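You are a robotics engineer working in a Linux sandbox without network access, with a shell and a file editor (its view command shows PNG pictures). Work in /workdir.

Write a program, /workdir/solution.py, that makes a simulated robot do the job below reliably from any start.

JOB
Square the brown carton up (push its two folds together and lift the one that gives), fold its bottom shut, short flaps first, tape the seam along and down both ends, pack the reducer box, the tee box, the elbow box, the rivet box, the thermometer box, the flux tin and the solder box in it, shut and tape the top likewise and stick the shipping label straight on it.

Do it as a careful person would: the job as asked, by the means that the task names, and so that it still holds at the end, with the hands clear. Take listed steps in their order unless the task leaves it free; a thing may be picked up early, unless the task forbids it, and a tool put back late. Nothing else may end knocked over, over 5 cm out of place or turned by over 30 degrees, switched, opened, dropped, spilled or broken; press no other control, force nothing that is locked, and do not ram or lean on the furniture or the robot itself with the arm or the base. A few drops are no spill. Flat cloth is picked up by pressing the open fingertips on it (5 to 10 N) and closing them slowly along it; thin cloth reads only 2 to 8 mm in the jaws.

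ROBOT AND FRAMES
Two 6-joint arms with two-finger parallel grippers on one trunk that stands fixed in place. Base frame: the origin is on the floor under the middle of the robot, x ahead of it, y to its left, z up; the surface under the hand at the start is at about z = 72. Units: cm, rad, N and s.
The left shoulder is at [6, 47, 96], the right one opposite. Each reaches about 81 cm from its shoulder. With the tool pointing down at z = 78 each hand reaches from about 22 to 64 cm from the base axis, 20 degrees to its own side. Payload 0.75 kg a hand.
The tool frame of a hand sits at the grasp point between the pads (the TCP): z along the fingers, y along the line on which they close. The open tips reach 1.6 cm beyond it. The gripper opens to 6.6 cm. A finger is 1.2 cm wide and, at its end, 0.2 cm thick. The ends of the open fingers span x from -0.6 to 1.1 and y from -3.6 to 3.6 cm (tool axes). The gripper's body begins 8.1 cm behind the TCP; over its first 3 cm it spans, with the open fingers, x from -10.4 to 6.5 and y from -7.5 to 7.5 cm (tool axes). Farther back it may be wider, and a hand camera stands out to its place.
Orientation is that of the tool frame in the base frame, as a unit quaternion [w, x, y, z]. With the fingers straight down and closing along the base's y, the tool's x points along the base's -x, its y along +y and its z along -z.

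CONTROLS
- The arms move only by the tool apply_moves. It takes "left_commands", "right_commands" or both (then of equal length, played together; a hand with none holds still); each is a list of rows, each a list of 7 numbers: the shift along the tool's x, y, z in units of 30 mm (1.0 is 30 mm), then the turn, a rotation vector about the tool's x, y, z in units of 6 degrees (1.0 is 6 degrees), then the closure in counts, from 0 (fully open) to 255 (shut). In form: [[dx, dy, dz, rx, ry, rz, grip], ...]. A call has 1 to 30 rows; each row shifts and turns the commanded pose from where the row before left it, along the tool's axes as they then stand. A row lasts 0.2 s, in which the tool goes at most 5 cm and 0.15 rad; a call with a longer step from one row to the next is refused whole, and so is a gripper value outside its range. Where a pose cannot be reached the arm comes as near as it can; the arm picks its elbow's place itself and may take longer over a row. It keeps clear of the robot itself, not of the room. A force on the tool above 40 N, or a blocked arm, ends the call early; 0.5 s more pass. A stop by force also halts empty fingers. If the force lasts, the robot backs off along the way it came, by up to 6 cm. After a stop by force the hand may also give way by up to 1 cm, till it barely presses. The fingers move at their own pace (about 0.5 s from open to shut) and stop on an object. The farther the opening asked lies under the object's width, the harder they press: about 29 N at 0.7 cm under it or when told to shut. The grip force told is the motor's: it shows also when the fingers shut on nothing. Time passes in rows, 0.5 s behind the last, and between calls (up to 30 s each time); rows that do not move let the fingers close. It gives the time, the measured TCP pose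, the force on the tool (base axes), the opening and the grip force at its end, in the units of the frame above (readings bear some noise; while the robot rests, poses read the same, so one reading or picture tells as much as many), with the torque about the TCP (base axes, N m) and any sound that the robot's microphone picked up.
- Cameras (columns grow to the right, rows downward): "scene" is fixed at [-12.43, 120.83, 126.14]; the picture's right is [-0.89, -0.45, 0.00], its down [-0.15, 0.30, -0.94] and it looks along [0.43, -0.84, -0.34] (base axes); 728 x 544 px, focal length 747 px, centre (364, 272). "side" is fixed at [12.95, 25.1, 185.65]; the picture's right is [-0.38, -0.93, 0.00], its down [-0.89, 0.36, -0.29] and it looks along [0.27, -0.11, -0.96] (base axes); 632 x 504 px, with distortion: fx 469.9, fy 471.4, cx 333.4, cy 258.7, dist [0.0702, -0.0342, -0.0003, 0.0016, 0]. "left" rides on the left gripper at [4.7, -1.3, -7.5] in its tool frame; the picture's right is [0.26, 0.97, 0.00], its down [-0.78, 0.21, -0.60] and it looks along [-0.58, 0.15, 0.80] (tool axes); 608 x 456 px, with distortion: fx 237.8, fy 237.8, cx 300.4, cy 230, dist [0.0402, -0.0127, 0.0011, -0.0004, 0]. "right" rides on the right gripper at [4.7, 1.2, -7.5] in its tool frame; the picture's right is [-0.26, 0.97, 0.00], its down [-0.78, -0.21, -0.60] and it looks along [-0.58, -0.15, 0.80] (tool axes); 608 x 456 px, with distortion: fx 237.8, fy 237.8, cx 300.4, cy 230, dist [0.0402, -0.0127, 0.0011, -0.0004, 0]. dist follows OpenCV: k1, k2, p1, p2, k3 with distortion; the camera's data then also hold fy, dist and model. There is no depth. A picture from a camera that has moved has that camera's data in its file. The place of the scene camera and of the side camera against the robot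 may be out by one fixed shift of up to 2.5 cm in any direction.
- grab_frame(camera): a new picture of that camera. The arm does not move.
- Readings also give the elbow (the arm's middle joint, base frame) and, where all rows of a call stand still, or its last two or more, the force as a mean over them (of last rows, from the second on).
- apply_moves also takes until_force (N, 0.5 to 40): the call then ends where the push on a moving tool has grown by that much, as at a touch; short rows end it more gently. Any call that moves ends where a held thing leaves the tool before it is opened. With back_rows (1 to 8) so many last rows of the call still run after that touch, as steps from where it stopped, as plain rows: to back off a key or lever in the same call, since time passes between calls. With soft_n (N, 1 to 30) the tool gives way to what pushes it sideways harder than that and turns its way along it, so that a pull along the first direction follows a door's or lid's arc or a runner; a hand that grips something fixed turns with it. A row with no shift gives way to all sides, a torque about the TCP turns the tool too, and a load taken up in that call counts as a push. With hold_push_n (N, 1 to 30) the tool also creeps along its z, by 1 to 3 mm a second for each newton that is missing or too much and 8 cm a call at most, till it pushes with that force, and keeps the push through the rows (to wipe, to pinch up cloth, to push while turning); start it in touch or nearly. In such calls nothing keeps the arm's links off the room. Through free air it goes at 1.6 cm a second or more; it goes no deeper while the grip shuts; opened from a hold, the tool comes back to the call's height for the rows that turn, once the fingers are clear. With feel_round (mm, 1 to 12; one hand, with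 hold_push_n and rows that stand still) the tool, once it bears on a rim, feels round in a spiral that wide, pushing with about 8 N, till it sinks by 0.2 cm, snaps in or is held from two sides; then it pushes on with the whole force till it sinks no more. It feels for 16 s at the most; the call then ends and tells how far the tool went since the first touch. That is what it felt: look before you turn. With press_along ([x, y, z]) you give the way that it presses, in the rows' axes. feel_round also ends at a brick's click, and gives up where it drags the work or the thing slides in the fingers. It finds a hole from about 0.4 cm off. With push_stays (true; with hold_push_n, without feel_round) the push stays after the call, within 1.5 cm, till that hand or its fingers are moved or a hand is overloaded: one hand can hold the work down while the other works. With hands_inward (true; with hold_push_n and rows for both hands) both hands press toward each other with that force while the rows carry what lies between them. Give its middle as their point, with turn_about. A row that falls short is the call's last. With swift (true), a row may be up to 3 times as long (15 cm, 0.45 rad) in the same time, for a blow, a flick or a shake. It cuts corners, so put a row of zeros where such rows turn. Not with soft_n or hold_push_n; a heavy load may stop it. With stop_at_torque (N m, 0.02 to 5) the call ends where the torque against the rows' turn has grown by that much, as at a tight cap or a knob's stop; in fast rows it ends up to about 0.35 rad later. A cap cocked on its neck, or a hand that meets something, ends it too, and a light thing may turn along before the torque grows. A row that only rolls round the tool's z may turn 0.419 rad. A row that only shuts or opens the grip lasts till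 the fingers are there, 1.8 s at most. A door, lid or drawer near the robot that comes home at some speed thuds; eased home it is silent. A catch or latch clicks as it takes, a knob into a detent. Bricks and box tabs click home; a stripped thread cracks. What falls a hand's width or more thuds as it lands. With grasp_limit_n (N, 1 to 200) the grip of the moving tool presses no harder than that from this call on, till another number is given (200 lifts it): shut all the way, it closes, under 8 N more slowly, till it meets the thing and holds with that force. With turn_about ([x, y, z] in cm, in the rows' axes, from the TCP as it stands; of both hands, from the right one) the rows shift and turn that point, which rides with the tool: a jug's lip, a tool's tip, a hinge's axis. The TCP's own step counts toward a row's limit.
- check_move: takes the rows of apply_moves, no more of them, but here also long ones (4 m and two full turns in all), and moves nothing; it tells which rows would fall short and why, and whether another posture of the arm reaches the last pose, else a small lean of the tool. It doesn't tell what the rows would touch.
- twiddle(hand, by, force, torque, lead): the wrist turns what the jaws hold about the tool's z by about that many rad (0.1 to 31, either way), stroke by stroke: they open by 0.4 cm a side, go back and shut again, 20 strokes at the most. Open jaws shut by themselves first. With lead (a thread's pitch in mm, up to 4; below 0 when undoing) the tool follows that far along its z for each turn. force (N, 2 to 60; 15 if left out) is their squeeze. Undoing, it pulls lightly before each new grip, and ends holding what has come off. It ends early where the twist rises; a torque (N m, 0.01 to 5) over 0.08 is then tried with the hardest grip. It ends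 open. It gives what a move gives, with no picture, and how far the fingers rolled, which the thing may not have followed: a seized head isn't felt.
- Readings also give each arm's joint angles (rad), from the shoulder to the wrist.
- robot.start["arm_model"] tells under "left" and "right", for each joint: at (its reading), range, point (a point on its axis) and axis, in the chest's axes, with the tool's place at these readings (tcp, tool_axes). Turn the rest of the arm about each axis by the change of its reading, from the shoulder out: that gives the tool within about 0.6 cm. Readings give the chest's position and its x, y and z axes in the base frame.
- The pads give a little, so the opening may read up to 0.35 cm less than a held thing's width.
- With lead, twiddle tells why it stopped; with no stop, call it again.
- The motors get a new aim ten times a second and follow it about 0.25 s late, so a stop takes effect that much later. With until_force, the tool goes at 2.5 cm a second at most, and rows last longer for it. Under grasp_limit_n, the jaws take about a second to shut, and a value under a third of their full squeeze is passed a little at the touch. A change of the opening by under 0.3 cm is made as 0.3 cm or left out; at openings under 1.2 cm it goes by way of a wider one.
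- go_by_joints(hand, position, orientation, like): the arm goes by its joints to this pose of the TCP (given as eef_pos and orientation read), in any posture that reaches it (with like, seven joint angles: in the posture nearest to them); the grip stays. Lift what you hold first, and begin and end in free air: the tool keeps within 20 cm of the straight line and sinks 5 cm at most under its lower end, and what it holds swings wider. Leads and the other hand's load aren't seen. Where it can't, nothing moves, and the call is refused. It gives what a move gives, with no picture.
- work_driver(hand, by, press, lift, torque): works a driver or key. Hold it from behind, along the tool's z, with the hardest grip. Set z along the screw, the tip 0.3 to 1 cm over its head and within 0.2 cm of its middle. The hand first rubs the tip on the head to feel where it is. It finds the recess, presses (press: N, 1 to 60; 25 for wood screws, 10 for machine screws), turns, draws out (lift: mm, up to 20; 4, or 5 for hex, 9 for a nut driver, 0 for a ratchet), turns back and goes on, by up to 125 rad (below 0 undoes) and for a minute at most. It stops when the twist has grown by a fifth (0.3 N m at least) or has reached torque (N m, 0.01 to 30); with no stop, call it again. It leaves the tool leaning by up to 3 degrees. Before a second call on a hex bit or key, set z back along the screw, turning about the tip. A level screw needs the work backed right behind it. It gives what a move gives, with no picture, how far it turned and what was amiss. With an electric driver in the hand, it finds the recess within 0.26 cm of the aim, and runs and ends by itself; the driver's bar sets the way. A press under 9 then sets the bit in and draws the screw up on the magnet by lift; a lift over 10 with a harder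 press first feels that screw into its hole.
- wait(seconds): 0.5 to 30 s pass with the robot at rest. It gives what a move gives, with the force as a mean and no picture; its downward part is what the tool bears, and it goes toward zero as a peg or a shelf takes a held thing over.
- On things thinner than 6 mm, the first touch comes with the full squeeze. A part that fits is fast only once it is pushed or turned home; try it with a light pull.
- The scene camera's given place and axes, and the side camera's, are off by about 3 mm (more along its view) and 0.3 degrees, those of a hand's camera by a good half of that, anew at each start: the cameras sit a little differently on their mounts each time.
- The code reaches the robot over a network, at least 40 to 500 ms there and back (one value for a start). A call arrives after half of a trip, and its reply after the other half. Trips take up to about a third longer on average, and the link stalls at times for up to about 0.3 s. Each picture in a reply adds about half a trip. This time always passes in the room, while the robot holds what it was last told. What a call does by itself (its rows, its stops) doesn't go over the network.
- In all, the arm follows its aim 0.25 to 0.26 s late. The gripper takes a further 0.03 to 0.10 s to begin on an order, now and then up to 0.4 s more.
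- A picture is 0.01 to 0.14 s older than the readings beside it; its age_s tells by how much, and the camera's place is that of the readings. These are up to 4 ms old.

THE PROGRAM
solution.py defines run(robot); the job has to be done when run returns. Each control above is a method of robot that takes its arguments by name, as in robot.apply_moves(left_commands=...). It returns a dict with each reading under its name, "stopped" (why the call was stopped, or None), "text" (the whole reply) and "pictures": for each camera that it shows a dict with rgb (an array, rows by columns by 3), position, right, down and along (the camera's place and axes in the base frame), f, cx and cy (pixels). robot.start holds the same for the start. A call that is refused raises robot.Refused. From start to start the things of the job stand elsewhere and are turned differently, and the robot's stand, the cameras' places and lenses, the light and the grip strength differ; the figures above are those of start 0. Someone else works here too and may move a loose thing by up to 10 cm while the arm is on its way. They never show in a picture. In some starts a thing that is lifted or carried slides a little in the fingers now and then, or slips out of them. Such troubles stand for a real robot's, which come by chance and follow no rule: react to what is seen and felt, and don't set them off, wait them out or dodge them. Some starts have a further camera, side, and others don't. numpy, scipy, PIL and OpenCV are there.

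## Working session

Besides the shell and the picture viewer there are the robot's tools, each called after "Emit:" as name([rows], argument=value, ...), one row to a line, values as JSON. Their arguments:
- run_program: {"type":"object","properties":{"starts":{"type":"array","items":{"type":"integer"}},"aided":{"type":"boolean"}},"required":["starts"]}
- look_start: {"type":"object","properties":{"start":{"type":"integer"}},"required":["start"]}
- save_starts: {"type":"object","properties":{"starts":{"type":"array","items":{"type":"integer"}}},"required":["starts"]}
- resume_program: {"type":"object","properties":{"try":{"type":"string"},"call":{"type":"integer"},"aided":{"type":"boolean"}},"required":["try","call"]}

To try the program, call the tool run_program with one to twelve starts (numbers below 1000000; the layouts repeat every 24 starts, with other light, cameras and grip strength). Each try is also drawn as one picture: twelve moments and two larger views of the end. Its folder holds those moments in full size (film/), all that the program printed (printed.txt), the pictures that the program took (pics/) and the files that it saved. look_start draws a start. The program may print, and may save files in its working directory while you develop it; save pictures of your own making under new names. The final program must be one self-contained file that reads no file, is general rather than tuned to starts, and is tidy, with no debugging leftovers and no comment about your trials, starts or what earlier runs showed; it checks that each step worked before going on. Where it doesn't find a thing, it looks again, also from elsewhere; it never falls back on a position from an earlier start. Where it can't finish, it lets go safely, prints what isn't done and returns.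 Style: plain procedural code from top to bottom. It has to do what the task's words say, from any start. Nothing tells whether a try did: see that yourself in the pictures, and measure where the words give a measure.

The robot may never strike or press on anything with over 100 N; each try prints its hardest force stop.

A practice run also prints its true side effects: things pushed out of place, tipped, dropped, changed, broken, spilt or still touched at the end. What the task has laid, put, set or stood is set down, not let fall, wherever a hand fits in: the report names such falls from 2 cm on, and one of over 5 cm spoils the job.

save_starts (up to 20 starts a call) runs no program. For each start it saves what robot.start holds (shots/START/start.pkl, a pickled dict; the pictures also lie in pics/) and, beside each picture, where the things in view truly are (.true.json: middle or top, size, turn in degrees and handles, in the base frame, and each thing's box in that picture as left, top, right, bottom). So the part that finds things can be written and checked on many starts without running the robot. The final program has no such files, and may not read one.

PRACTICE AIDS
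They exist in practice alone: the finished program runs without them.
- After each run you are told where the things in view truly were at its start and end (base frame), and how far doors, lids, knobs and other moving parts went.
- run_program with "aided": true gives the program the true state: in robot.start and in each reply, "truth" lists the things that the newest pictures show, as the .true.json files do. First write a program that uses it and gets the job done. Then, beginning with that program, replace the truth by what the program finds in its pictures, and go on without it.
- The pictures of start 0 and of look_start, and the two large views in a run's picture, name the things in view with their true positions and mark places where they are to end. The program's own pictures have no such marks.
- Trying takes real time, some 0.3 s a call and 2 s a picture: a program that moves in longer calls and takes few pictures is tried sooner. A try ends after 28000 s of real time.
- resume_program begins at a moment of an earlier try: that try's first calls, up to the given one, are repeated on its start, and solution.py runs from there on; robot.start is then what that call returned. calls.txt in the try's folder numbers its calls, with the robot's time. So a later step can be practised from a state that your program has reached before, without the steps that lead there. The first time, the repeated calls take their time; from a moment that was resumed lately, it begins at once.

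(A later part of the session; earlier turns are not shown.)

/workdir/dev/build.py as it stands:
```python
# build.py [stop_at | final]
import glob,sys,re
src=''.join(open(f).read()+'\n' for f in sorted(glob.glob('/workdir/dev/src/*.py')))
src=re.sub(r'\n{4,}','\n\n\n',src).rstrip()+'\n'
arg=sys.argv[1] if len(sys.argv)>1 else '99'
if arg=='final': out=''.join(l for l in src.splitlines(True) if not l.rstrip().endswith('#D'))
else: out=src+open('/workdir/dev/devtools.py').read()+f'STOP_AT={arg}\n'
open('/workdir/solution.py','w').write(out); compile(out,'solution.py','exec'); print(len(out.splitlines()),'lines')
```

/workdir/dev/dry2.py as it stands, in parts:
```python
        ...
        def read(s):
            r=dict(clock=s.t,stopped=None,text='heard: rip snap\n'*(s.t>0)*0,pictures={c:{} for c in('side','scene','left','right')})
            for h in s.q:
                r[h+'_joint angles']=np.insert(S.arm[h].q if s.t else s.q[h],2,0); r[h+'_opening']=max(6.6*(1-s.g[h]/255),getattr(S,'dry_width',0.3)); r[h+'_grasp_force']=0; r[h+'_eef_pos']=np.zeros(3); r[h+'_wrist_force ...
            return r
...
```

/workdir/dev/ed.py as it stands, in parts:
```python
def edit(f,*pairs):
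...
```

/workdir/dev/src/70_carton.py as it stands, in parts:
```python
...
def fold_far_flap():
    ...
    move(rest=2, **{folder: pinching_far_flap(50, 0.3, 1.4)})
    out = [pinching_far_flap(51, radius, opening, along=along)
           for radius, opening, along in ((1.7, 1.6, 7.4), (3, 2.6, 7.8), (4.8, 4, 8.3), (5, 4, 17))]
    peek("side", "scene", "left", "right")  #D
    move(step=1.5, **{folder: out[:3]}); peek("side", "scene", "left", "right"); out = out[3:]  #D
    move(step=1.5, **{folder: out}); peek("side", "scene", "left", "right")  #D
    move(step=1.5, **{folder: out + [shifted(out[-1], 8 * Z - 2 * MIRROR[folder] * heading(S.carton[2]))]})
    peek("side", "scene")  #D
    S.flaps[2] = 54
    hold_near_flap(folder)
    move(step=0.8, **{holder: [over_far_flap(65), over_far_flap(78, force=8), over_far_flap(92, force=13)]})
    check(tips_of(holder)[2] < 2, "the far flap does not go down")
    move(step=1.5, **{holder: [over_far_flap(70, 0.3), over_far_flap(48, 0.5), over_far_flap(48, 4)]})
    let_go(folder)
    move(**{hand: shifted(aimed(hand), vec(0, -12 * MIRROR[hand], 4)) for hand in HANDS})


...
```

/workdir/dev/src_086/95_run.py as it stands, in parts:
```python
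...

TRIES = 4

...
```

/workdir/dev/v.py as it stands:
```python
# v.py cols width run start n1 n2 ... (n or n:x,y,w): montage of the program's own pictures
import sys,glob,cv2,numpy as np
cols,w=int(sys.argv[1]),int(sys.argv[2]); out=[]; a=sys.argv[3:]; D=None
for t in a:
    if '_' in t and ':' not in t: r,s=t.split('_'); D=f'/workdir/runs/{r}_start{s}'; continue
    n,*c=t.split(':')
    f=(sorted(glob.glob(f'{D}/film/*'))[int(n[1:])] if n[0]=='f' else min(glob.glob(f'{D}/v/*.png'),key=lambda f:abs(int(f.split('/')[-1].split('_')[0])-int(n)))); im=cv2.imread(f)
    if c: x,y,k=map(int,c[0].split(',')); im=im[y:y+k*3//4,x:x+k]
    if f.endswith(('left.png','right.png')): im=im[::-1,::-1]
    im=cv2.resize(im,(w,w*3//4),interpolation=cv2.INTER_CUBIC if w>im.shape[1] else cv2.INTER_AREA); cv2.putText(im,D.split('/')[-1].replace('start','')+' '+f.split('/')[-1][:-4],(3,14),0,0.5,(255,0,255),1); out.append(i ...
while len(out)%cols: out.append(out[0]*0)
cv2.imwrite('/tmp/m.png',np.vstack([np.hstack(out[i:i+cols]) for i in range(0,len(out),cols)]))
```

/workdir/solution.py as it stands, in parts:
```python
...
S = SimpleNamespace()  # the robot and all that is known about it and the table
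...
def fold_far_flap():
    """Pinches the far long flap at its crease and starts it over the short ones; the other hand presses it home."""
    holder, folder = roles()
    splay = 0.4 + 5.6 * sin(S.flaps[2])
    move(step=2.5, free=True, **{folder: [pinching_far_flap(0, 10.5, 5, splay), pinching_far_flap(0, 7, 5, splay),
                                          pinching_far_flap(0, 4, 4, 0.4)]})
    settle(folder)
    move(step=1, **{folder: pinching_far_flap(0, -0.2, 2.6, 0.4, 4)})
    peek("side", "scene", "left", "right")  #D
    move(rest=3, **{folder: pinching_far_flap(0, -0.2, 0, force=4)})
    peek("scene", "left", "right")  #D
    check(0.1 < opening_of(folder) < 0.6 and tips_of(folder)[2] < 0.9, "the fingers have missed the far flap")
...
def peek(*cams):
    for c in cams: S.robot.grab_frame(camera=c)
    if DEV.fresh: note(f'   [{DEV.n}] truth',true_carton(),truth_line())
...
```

```bash
cd /workdir/dev; python3 v.py 3 560 088_38 339 343 348 356 361 366 349 357 362
```

```text
(no output)
```

View /tmp/m.png

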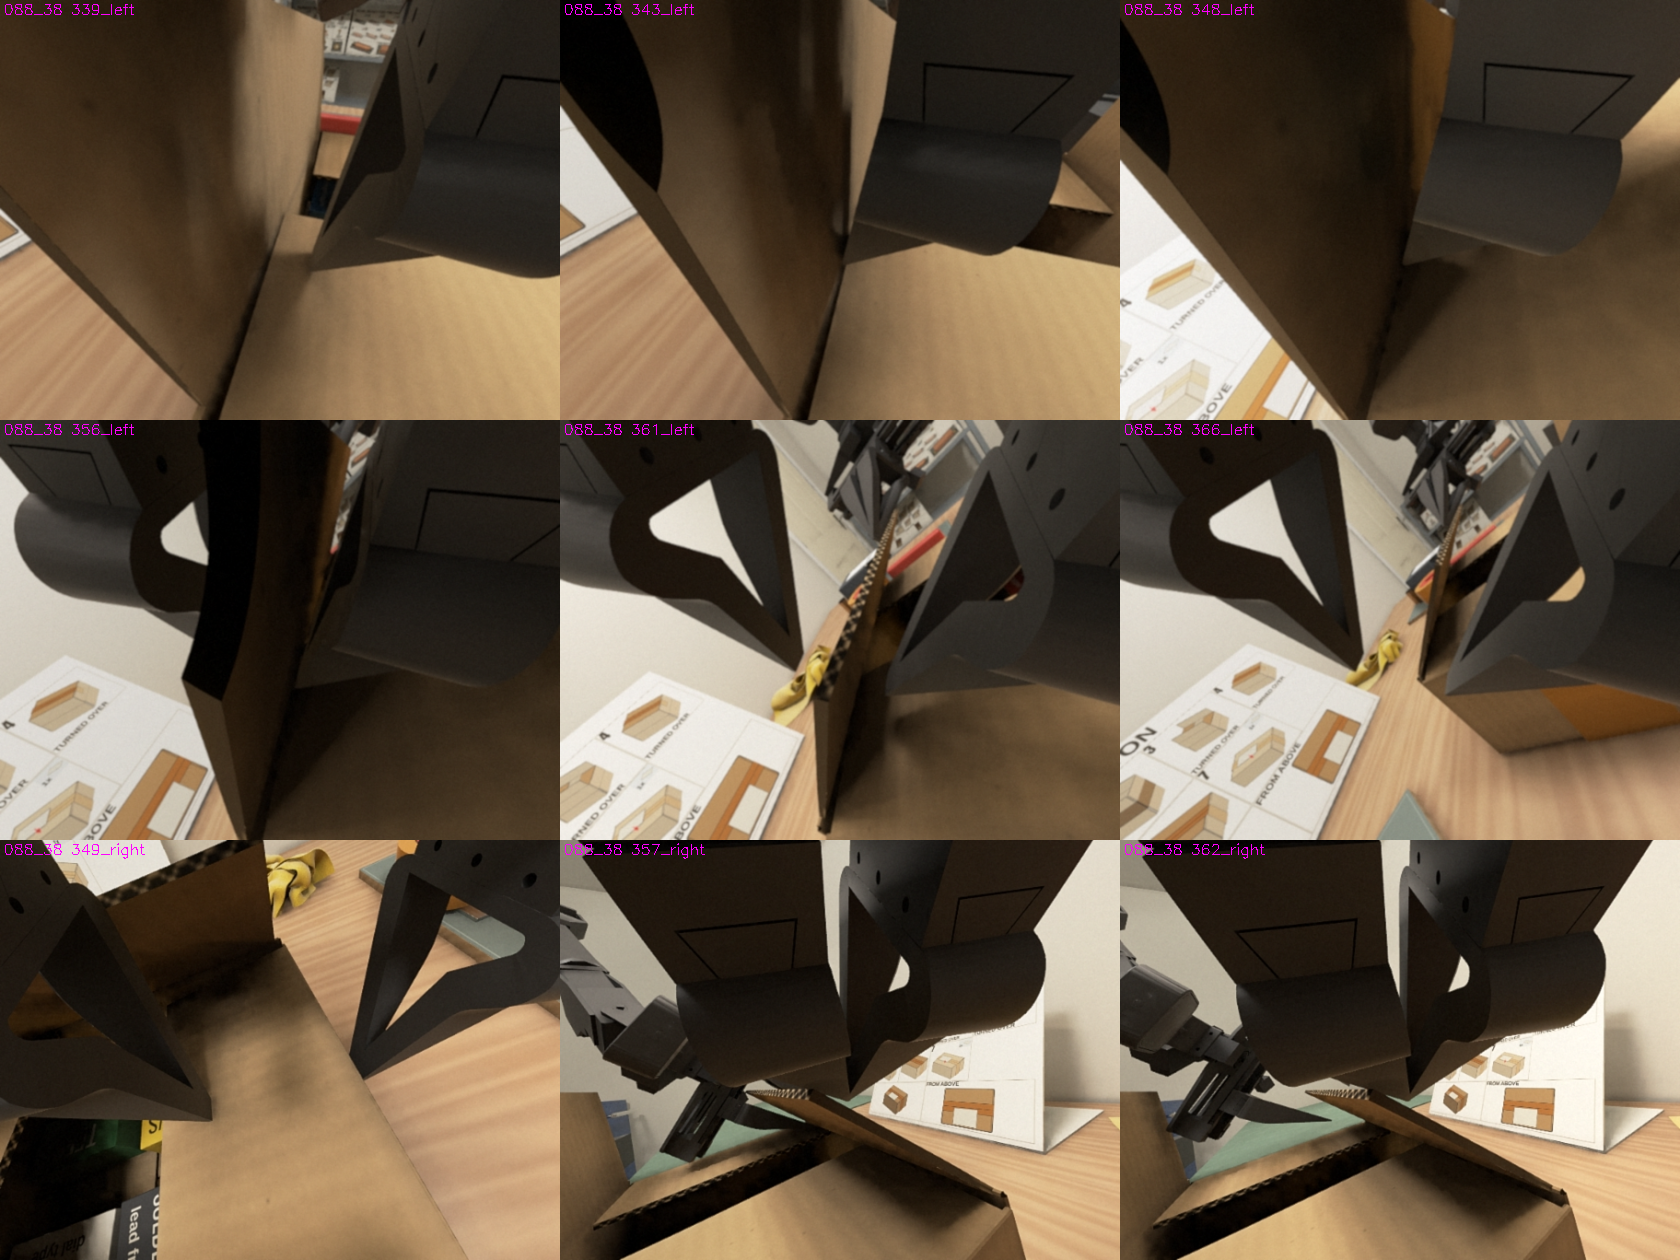

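```bash
cd /workdir/dev; cp src_086/70_carton.py src/70_carton.py; python3 - <<'E'
exec(open('ed.py').read())
edit('70','''    S.flaps[2] = 54
''','''    peek("side", "scene", "left", "right"); raise SystemExit  #D
    S.flaps[2] = 54
''')
E
python3 build.py 16; sed -i 's/^TRIES = 4/TRIES = 1/' ../solution.py; cat src/30_motion.py
```

```text
2477 lines

# ---------------------------------------------------------------- poses to aim at

Aim = namedtuple("Aim", "p R opening push", defaults=(None, np.zeros(6)))  # push: force (N) and torque (N m)
NO_FORCE = np.zeros(3)


def leaning(azimuth, tilt, roll=0):
    """The tool leaning from straight down toward an azimuth; unrolled, its camera is on the trailing side."""
    return turn(Z, azimuth) @ turn(Y, -tilt) @ DOWNWARD @ turn(Z, roll)


def tips_at(point, R, opening=None, force=NO_FORCE):
    return Aim(point - 1.6 * R[:, 2], R, opening, np.r_[force, NO_FORCE])


def corner_at(point, R, opening=None, force=NO_FORCE):
    """Aims the fingertips' corners that lie away from the camera."""
    return tips_at(point + 0.6 * R[:, 0], R, opening, force)


def shifted(aim, shift):
    return Aim(aim.p + shift, aim.R, aim.opening)


def backed(aim, distance):
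    return shifted(aim, -distance * aim.R[:, 2])


def measured(hand):
    return Aim(*tool_pose(hand, true_joints(hand)))


def aimed(hand):
    arm = S.arm[hand]
    return Aim(*tool_pose(hand, arm.q), arm.opening, arm.push)


def true_joints(hand):
    return joints_in(S.reply, hand) + joint_offsets(hand, S.errors[hand])


def opening_of(hand):
    return S.reply[hand + "_opening"]


# ---------------------------------------------------------------- keeping clear

HAND_PARTS = {hand: [((-2.5, -7.5, -10.7), (2.5, 7.5, -8.1)), ((-2.8, -3, -22), (2.8, 3, -10.5)),
                     ((-10.8, -2.4, -13.8), (-2.5, 2.4, -10.2)),
                     ((4.2, 1.25 * m - 1.2, -9.4), (6.6, 1.25 * m + 1.2, -6.8))] for hand, m in MIRROR.items()}


def block_points(low, high):
    """Points along the edges of a block."""
    axes = [np.linspace(a, b, int((b - a) / 2) + 2) for a, b in zip(low, high)]
    points = grid(*axes)
    return points[((points == low) | (points == high)).sum(1) >= 2]


BODY_POINTS = {hand: np.vstack([block_points(*part) for part in parts]) for hand, parts in HAND_PARTS.items()}


def finger_points(opening):
    a, b, outer, s = grid([-1, 1], [-1, 1], [0, 1], [0, 1, 2, 3, 4, 5, 6, 8]).T
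    stout = np.minimum(s, 6)
    return np.column_stack([a * (0.6 + 0.36 * stout), b * (opening / 2 + outer * (0.2 + 0.4 * stout)), 1.6 - s])


def hand_points(hand, opening, load=None):
    """Points on a hand and on the blocks that it carries, in the tool's axes."""
    load = S.arm[hand].load if load is None else load
    return np.vstack([finger_points(opening), BODY_POINTS[hand]] + [block_points(*part) for part in load])


def hand_blocks(hand, aim):
    wide = S.arm[hand].opening / 2
    fingers = [((-1.4, -wide - 1, -1.5), (1.4, wide + 1, 1.6)), ((-2.6, -wide - 2.4, -8), (2.6, wide + 2.4, -1.5))]
    return [(aim.p, aim.R, low, high) for low, high in HAND_PARTS[hand] + fingers + S.arm[hand].load]


def gaps(points, blocks):
    """The distance of each point from the nearest block, given as origin, axes and two corners."""
    return np.min([gap_to_block((points - origin) @ R, low, high) for origin, R, low, high in blocks], 0)


def room(points, aims, blocks):
    """The least distance from the blocks of points that ride with the tool, at each of these poses."""
    return gaps(np.array([aim[0] + points @ aim[1].T for aim in aims]), blocks).min(1)


# ---------------------------------------------------------------- moving

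Row = namedtuple("Row", "q opening push")


def adopt(hand):
    """Takes the pose in which the arm stands as the commanded one, as the robot does after a stop."""
    arm = S.arm[hand]
    arm.q, arm.sent = true_joints(hand), tool_pose(hand, joints_in(S.reply, hand))
    arm.push, arm.way, arm.bias = np.zeros((3, 6))


def as_read(hand, q):
    return np.clip(q - joint_offsets(hand, S.errors[hand]) - S.arm[hand].bias, LOWEST + 0.004, HIGHEST - 0.004)


def command(hand, row):
    """The robot's row for these joint angles, led by what friction, weight and the push take away."""
    arm = S.arm[hand]
    arm.way = np.clip(arm.way + (row.q - arm.q) / 0.002, -1, 1)
    offsets = joint_offsets(hand, S.errors[hand])
    arm.q, arm.opening, arm.push = np.clip(row.q, LOWEST + offsets, HIGHEST + offsets), row.opening, row.push
    weight = norm(wrist_of(hand, *tool_pose(hand, row.q))[:2]) / 9.5
    lead = np.radians(vec(0.12, 0.15 + 0.09 * weight, 0.47, 0.2, 0.25, 0.12) * arm.way - vec(0, 0.1 * weight, 0, 0, 0, 0))
    if row.push.any():
        lead += GIVE * (jacobian(hand, row.q).T @ row.push)
    (p0, R0), (p, R) = arm.sent, tool_pose(hand, as_read(hand, row.q + lead))
    shift, spin = (p - p0) @ R0, rotvec_of(R0.T @ R)
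    shift *= 4.95 / max(norm(shift), 4.95)
    spin *= 0.149 / max(norm(spin), 0.149)
    arm.sent = p0 + R0 @ shift, R0 @ rotation(spin)
    return [*map(float, shift / 3), *map(float, np.degrees(spin) / 6), float(np.clip(255 * (1 - row.opening / OPEN), 0, 255))]


def play(rows, free=False):
    """Plays each hand's rows. Where they end in free air, the arm's error there is learnt."""
    count = max(map(len, rows.values()))
    audit(rows)  #D
    for first in range(0, count, 30):
        commands = {hand + "_commands": [command(hand, own[min(i, len(own) - 1)]) for i in range(first, min(first + 30, count))]
                    for hand, own in rows.items()}
        S.reply = S.robot.apply_moves(**commands)
        S.heard += re.findall(r"\w+", S.reply["text"].partition("heard:")[2].partition("\n")[0])
        report(rows)  #D
        for hand in HANDS:
            if S.reply["stopped"] or (hand in rows and hand + " hand out of reach" in S.reply["text"]):
                adopt(hand)
        check(not S.reply["stopped"], S.reply["stopped"])
    for hand in rows if free else ():
        S.arm[hand].bias += np.clip(true_joints(hand) - S.arm[hand].q, -0.03, 0.03) * vec(0.6, 0.6, 0.6, 0.2, 0.6, 0.2)


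def straight_rows(hand, q, start, aim, count):
    spin = rotvec_of(start.R.T @ aim.R)
    rows = []
    for share in np.arange(1, count + 1) / count:
        q = posture_near(hand, start.p + share * (aim.p - start.p), start.R @ rotation(share * spin), q)
        rows.append(Row(q, start.opening if aim.opening is None else aim.opening, start.push + share * (aim.push - start.push)))
    return rows


def rows_needed(start, aim, step, spin=0.125):
    steps = norm(aim.p - start.p) / step, norm(rotvec_of(start.R.T @ aim.R)) / spin, norm(aim.push - start.push) / 3
    return int(max(steps) + 0.999) or 1


def move(step=4.0, spin=0.125, rest=0, free=False, **ways):
    """Moves one hand or both, in step, along straight lines through their lists of aims."""
    ways = {hand: way if isinstance(way, list) else [way] for hand, way in ways.items()}
    rows = {hand: [Row(S.arm[hand].q, S.arm[hand].opening, S.arm[hand].push)] for hand in ways}
    for i in range(max(map(len, ways.values()))):
        legs = {hand: (Aim(*tool_pose(hand, rows[hand][-1].q), *rows[hand][-1][1:]), way[min(i, len(way) - 1)])
                for hand, way in ways.items()}
        count = max(rows_needed(*leg, step, spin) for leg in legs.values())
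        for hand, leg in legs.items():
            rows[hand] += straight_rows(hand, rows[hand][-1].q, *leg, count)
    play({hand: own[1:] + own[-1:] * rest for hand, own in rows.items()}, free)


def set_fingers(hand, opening):
    arm = S.arm[hand]
    play({hand: [Row(arm.q, opening, arm.push)] * 4})


def settle(*hands):
    """Brings hands in free air closer to their aims."""
    for _ in range(2):
        astray = [hand for hand in hands if norm(measured(hand).p - aimed(hand).p) > 0.2]
        for hand in astray:
            lag = S.arm[hand].q - true_joints(hand)
            S.arm[hand].way = np.where(np.abs(lag) > 0.002, np.sign(lag), S.arm[hand].way)
        if astray:
            play({hand: [Row(S.arm[hand].q, S.arm[hand].opening, S.arm[hand].push)] * 2 for hand in astray}, True)


def joint_paths(hand, aims):
    """For both postures of the wrist: the room (rad) to joint limits, stretched elbow and wrist, and the path."""
    paths = []
    for q in postures(hand, aims[0].p, aims[0].R):
        path = [q]
        for start, aim in zip(aims, aims[1:]):
            path += [row.q for row in straight_rows(hand, path[-1], start, aim, rows_needed(start, aim, 5, 0.25))]
        read = np.array(path) - joint_offsets(hand, S.errors[hand])
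        margins = read - LOWEST, HIGHEST - read, read[:, 2] - ELBOW_BEND, np.abs(read[:, 4])
        paths.append((min(margin.min() for margin in margins), np.array(path)))
    return paths


def effort(hand, q):
    """How much it takes to get to these joint angles."""
    return np.abs(q - S.arm[hand].q).sum() + 3 * (q[4] * S.arm[hand].q[4] < 0)


def posture_for(hand, aims):
    """Joint angles for the first of the aims from which the arm can follow the others."""
    margin, path = max(joint_paths(hand, aims), key=lambda choice: min(choice[0], 0.25) - 0.005 * effort(hand, choice[1][0]))
    if margin < 0.12: note("   MARGIN", hand, round(margin, 2), path[0], path.min(0), path.max(0))  #D
    return path[0]


def ease(hand, aims):
    """How much room (rad), up to what is ample, the joints have along these aims."""
    return min(0.4, max(margin for margin, _ in joint_paths(hand, aims)))


def joint_rows(hand, start, goal):
    poses = [Aim(*tool_pose(hand, q)) for q in np.linspace(start, goal, 11)]
    speed = max(max(norm(b.p - a.p) / 4.2, norm(rotvec_of(a.R.T @ b.R)) / 0.13) for a, b in zip(poses, poses[1:]))
    return list(np.linspace(start, goal, int(max(10 * speed, np.abs(goal - start).max() / 0.16)) + 2)[1:])


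def detour(hand, q, shift):
    """Joint angles along a straight line from q."""
    start = Aim(*tool_pose(hand, q))
    return [q] + [row.q for row in straight_rows(hand, q, start, shifted(start, shift), int(norm(shift) / 4) + 1)]


def clear_route(hand, goal, opening):
    """A way out, across and in to these joint angles that keeps the hand clear of everything."""
    other = HANDS[hand == "left"]
    blocks = obstacles() + hand_blocks(other, aimed(other))
    points = hand_points(hand, max(opening, S.arm[hand].opening))
    aside = -MIRROR[hand] * Y
    shifts = [0 * Z, 6 * Z, 12 * Z, 6 * Z + 10 * aside, 19 * Z, 14 * Z + 18 * aside]
    wanted = min(3.0, room(points, [tool_pose(hand, q) for q in (S.arm[hand].q, goal)], blocks).min() - 0.2)
    best = (-np.inf, [], [goal], [])
    for out, back in sorted(itertools.product(shifts, shifts), key=lambda pair: norm(pair[0]) + norm(pair[1])):
        leaving, coming = detour(hand, S.arm[hand].q, out), detour(hand, goal, back)[::-1]
        between = joint_rows(hand, leaving[-1], coming[0])
        read = np.array(leaving[1:] + coming[:-1]).reshape(-1, 6) - joint_offsets(hand, S.errors[hand])
        if (read < LOWEST - 0.1).any() or (read > HIGHEST + 0.1).any():
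            continue
        ends = room(points, [tool_pose(hand, q) for q in leaving + coming], blocks).min() - wanted
        middle = room(points, [tool_pose(hand, q) for q in between], blocks)
        share = np.linspace(0, 1, len(middle))
        score = min(ends, (middle - np.minimum(3.0, wanted + 1.0 * len(middle) * np.minimum(share, 1 - share))).min())
        if score > best[0]:
            best = (score, leaving[1:] if out.any() else [], between, coming[1:] if back.any() else [])
        if score >= 0:
            break
    if best[0] < 0: note("   ROUTE", hand, round(best[0], 1), round(wanted, 1))  #D
    check(best[0] > -3, f"the {hand} hand finds no clear way")
    return best[1:]


def flip_wrist(hand, q):
    """Goes by joints to the wrist's other posture, which rows cannot reach."""
    arm = S.arm[hand]
    read = as_read(hand, q)
    p, R = tool_pose(hand, read)
    S.reply = S.robot.go_by_joints(hand=hand, position=p.tolist(), like=np.insert(read, 2, 0).tolist(),
                                   orientation=np.roll(Rotation.from_matrix(R).as_quat(), 1).tolist())
    arm.q, arm.sent = q, (p, R)
    report([hand])  #D
    if S.reply["stopped"]:
        adopt(hand)
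    check(not S.reply["stopped"], S.reply["stopped"])


def travel(hand, *aims, may_park=True):
    """Takes a hand through free air to the first aim, in a posture that also suits the later ones."""
    goal = posture_for(hand, aims)
    opening = S.arm[hand].opening if aims[0].opening is None else aims[0].opening
    leaving, between, coming = clear_route(hand, goal, opening)
    rows = [Row(q, S.arm[hand].opening, aims[0].push) for q in leaving]
    if goal[4] * S.arm[hand].q[4] < 0:
        if rows:
            play({hand: rows})
        try:
            flip_wrist(hand, between[-1])
        except S.robot.Refused:
            check(may_park, f"the {hand} wrist cannot turn over")
            park(hand)
            return travel(hand, *aims, may_park=False)
        rows, between = [], between[-1:]
    play({hand: rows + [Row(q, opening, aims[0].push) for q in between + coming]}, True)
```

Emit:
resume_program(try="087_start38", call=322, aided=true)

```text
start 38: the program ran to its end; ended at 659 s after 25 calls; force stops 0; side effects: carton front top is still touched; picture: runs/089_start38/film.png
truly, at the start (base frame, cm): brown carton middle [39.9, 3.9, 72.2], turned -81.0 degrees; reducer box middle [61.7, 33.4, 75.2], turned -126.0 degrees; brown carton inside top [35.5, 3.2, 80.8], turned -81.0 degrees; tee box middle [55.4, 25.2, 74.8], turned -131.0 degrees; elbow box middle [55.5, 38.2, 74.6], turned -127.0 degrees; rivet box middle [49.2, 30.0, 74.5], turned -124.0 degrees; thermometer box middle [49.3, 43.0, 74.7], turned -130.0 degrees; flux tin middle [43.0, 34.7, 74.6], turned -128.0 degrees; solder box middle [43.2, 47.7, 75.0], turned -125.0 degrees; shipping label middle [60.3, -46.3, 80.7], turned -90.0 degrees; brown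 carton back bottom flap middle [33.3, -14.4, 73.2], turned to 0.0 degrees (shut 90.0, open 0.0); brown carton back wall middle [42.6, -12.9, 73.2], turned to 178.0 degrees (shut 90.0, open 0.0); brown carton front bottom flap middle [30.6, 2.4, 72.2], turned to 0.0 degrees (shut 90.0, open 0.0); brown carton left bottom flap middle [30.4, 5.9, 72.9], turned to 0.0 degrees (shut 90.0, open 0.0); brown carton left wall middle [39.3, 7.4, 72.9], turned to 2.0 degrees (shut 90.0, open 0.0); order board middle [49.3, 36.5, 72.6], turned -128.0 degrees
truly, at the end (base frame, cm): brown carton middle [45.6, 4.0, 77.2], turned -91.0 degrees; reducer box middle [42.3, -4.3, 74.7], turned 88.0 degrees; brown carton inside top [36.9, 4.2, 72.8], turned -91.0 degrees; tee box middle [41.2, 12.0, 74.3], turned 91.0 degrees; elbow box middle [40.9, 3.8, 73.7], turned 93.0 degrees; rivet box middle [33.7, -5.5, 74.0], turned 91.0 degrees; thermometer box middle [33.0, 11.5, 74.2], turned 90.0 degrees; flux tin middle [33.5, -0.6, 74.1], turned -80.0 degrees; solder box middle [33.1, 4.9, 74.1], turned -177.0 degrees; shipping label middle [60.3, -46.3, 80.7], turned -90.0 degrees; brown carton right top flap middle [36.6, -3.9, 82.2], turned to 86.1 degrees (shut 90.0, open 0.0); brown carton front top flap middle [42.2, 4.1, 85.0], turned to 51.3 degrees (shut 90.0, open 0.0); brown carton right wall middle [36.6, -8.2, 77.2], turned to 88.2 degrees (shut 90.0, open 0.0); brown carton back top flap middle [27.6, 3.9, 86.6], turned to -8.0 degrees (shut 90.0, open 0.0); brown carton left top flap middle [37.2, 11.8, 82.0], turned to 88.7 degrees (shut 90.0, open 0.0); brown carton front bottom flap middle [41.3, 4.1, 72.2], turned to 90.0 degrees (shut 90.0, open 0.0)
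truly, parts that move: brown carton back bottom flap turns from 90 (shut) to 0 (open) degrees: 0 at the start, 0 to 0 on the way, 0 at the end; brown carton back wall turns from 90 (shut) to 0 (open) degrees: 178 at the start, 92.3 to 178 on the way, 92.3 at the end; brown carton front bottom flap turns from 90 (shut) to 0 (open) degrees: 0 at the start, 0 to 90 on the way, 90 at the end; brown carton left bottom flap turns from 90 (shut) to 0 (open) degrees: 0 at the start, 0 to 89.7 on the way, 89.7 at the end; brown carton left wall turns from 90 (shut) to 0 (open) degrees: 2 at the start, 2 to 88.2 on the way, 88.2 at the end; brown carton back top flap turns from 90 (shut) to 0 (open) degrees: -8.1 at the start, -8.1 to -8 on the way, -8 at the end; brown carton front top flap turns from 90 (shut) to 0 (open) degrees: -8.9 at the start, -8.9 to 51.3 on the way, 51.3 at the end; brown carton left top flap turns from 90 (shut) to 0 (open) degrees: -0.2 at the start, -0.2 to 101.8 on the way, 88.7 at the end
```

```bash
cd /workdir/dev; python3 build.py 16; sed -i 's/^TRIES = 4/TRIES = 1/; s/^    splay = 0.4 + 5.6 \* sin(S.flaps\[2\])/    S.carton = S.carton + (0, -0.6, 0); splay = 0.4 + 5.6 * sin(S.flaps[2])/' ../solution.py; grep -c "(0, -0.6, 0)" ../solution.py; tail -12 ../runs/089_start38/log.txt | cut -c1-150
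```

```text
2477 lines
1
[333 638] fold_far_flap:1709 l p[46.1 10.4 87.7] d[0.1 -0.1 -0.2] a0 F[-7 6 -0] o4.05
[334 639] fold_far_flap:1711 l p[45.9 10.5 87.3] d[-0 0.1 -0.5] a0 F[5 -4 -1] o4.05
[335 640] fold_far_flap:1711 l p[46 10.6 87.6] d[0.1 0.1 -0.2] a0 F[1 -1 -4] o4.05
[336 642] fold_far_flap:1712 l p[45.7 10.1 83.8] d[-0.2 -0.4 0.2] a0 F[2 -2 4] o2.62
[337 643] fold_far_flap:1713 l p[46.1 10.2 83.9] d[-0.3 -0.2 0.3] a0 F[-9 7 4] o0.24
[338 647] fold_far_flap:1715 l p[44.5 9.9 83.2] d[-0.7 -0.6 -0.1] a1 F[0 -0 3] o0.31
[339 648] fold_far_flap:1718 r p[36.1 -7 93.2] d[0.3 0.1 -0.7] a1 F[1 2 -3] o6.60
[340 651] fold_far_flap:1719 r p[41.6 -5.3 92.9] d[0.3 0 0 ] a0 F[0 1 2] o0.00
[341 654] fold_far_flap:1720 r p[41.1 -5.5 88.1] d[0.1 -0.2 -0.3] a0 F[2 2 6] o0.00
[342 655] fold_far_flap:1721 l p[44.5 10.1 83.6] d[-0.4 -0.4 0 ] a1 F[3 -4 -5] o1.43
[343 658] fold_far_flap:1724 l p[41.2 22.4 94.6] d[-0.3 -0.2 0.1] a1 F[-1 -2 -4] o3.98
[347] truth (array([36.8, 4 , 77.2]), 89.0) back t=-8 front b=90 front t=51 left t=89 right t=86
```

Emit:
resume_program(try="087_start38", call=322, aided=true)

```text
start 38: the program ran to its end; ended at 659 s after 25 calls; force stops 0; side effects: carton front top is still touched; picture: runs/090_start38/film.png
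truly, at the start (base frame, cm): brown carton middle [39.9, 3.9, 72.2], turned -81.0 degrees; reducer box middle [61.7, 33.4, 75.2], turned -126.0 degrees; brown carton inside top [35.5, 3.2, 80.8], turned -81.0 degrees; tee box middle [55.4, 25.2, 74.8], turned -131.0 degrees; elbow box middle [55.5, 38.2, 74.6], turned -127.0 degrees; rivet box middle [49.2, 30.0, 74.5], turned -124.0 degrees; thermometer box middle [49.3, 43.0, 74.7], turned -130.0 degrees; flux tin middle [43.0, 34.7, 74.6], turned -128.0 degrees; solder box middle [43.2, 47.7, 75.0], turned -125.0 degrees; shipping label middle [60.3, -46.3, 80.7], turned -90.0 degrees; brown carton back bottom flap middle [33.3, -14.4, 73.2], turned to 0.0 degrees (shut 90.0, open 0.0); brown carton back wall middle [42.6, -12.9, 73.2], turned to 178.0 degrees (shut 90.0, open 0.0); brown carton front bottom flap middle [30.6, 2.4, 72.2], turned to 0.0 degrees (shut 90.0, open 0.0); brown carton left bottom flap middle [30.4, 5.9, 72.9], turned to 0.0 degrees (shut 90.0, open 0.0); brown carton left wall middle [39.3, 7.4, 72.9], turned to 2.0 degrees (shut 90.0, open 0.0); order board middle [49.3, 36.5, 72.6], turned -128.0 degrees
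truly, at the end (base frame, cm): brown carton middle [45.6, 4.2, 77.2], turned -91.0 degrees; reducer box middle [42.2, -4.1, 74.7], turned 89.0 degrees; brown carton inside top [36.9, 4.4, 72.8], turned -91.0 degrees; tee box middle [41.3, 12.1, 74.3], turned 92.0 degrees; elbow box middle [40.8, 4.0, 73.7], turned 93.0 degrees; rivet box middle [33.6, -5.4, 74.0], turned 91.0 degrees; thermometer box middle [33.0, 11.6, 74.2], turned 91.0 degrees; flux tin middle [33.4, -0.5, 74.1], turned -79.0 degrees; solder box middle [33.1, 4.9, 74.1], turned -177.0 degrees; shipping label middle [60.3, -46.3, 80.7], turned -90.0 degrees; brown carton right top flap middle [36.6, -3.8, 82.2], turned to 85.7 degrees (shut 90.0, open 0.0); brown carton front top flap middle [42.3, 4.3, 85.1], turned to 50.4 degrees (shut 90.0, open 0.0); brown carton right wall middle [36.6, -8.1, 77.2], turned to 87.9 degrees (shut 90.0, open 0.0); brown carton back top flap middle [27.6, 4.0, 86.6], turned to -8.0 degrees (shut 90.0, open 0.0); brown carton left top flap middle [37.2, 11.9, 82.0], turned to 88.8 degrees (shut 90.0, open 0.0); brown carton left wall middle [37.2, 16.3, 77.2], turned to 87.9 degrees (shut 90.0, open 0.0)
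truly, parts that move: brown carton back bottom flap turns from 90 (shut) to 0 (open) degrees: 0 at the start, 0 to 0 on the way, 0 at the end; brown carton back wall turns from 90 (shut) to 0 (open) degrees: 178 at the start, 92.3 to 178 on the way, 92.3 at the end; brown carton front bottom flap turns from 90 (shut) to 0 (open) degrees: 0 at the start, 0 to 90 on the way, 90 at the end; brown carton left bottom flap turns from 90 (shut) to 0 (open) degrees: 0 at the start, 0 to 89.7 on the way, 89.7 at the end; brown carton left wall turns from 90 (shut) to 0 (open) degrees: 2 at the start, 2 to 87.9 on the way, 87.9 at the end; brown carton back top flap turns from 90 (shut) to 0 (open) degrees: -8.1 at the start, -8.1 to -8 on the way, -8 at the end; brown carton front top flap turns from 90 (shut) to 0 (open) degrees: -8.9 at the start, -8.9 to 50.4 on the way, 50.4 at the end; brown carton left top flap turns from 90 (shut) to 0 (open) degrees: -0.2 at the start, -0.2 to 101.9 on the way, 88.8 at the end
```

```bash
cd /workdir/dev; tail -12 ../runs/090_start38/log.txt | cut -c1-150
```

```text
[333 639] fold_far_flap:1709 l p[46.3 9.8 87.8] d[0.3 -0.1 -0 ] a0 F[-5 4 0] o4.05
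[334 640] fold_far_flap:1711 l p[46.1 10 87.4] d[0.1 0.1 -0.4] a0 F[8 -5 0] o4.05
[335 641] fold_far_flap:1711 l p[46.1 10 87.4] d[0 0 -0.4] a1 F[7 -4 -2] o4.05
[336 642] fold_far_flap:1712 l p[45.7 9.6 83.9] d[-0.4 -0.3 0.3] a0 F[0 0 5] o2.62
[337 644] fold_far_flap:1713 l p[46 9.8 83.8] d[-0.4 -0.1 0.2] a1 F[-8 7 4] o0.31
[338 647] fold_far_flap:1715 l p[44.5 9.7 83.1] d[-0.8 -0.3 -0.1] a2 F[1 -2 4] o0.31
[339 649] fold_far_flap:1718 r p[36.1 -7.5 93.3] d[0.3 0.1 -0.6] a1 F[1 1 -4] o6.60
[340 652] fold_far_flap:1719 r p[41.7 -5.8 92.9] d[0.3 0.1 0 ] a0 F[0 0 2] o0.00
[341 654] fold_far_flap:1720 r p[41 -6 88.1] d[-0 -0.1 -0.3] a0 F[1 1 7] o0.00
[342 655] fold_far_flap:1721 l p[44.4 9.7 83.6] d[-0.6 -0.3 -0 ] a1 F[4 -4 -3] o1.43
[343 658] fold_far_flap:1724 l p[41.1 22 94.4] d[-0.5 -0.1 -0.1] a1 F[-0 0 -3] o4.01
[347] truth (array([36.9, 4.1, 77.2]), 89.0) back t=-8 front t=50 left t=89 left wall=88 right t=86
```

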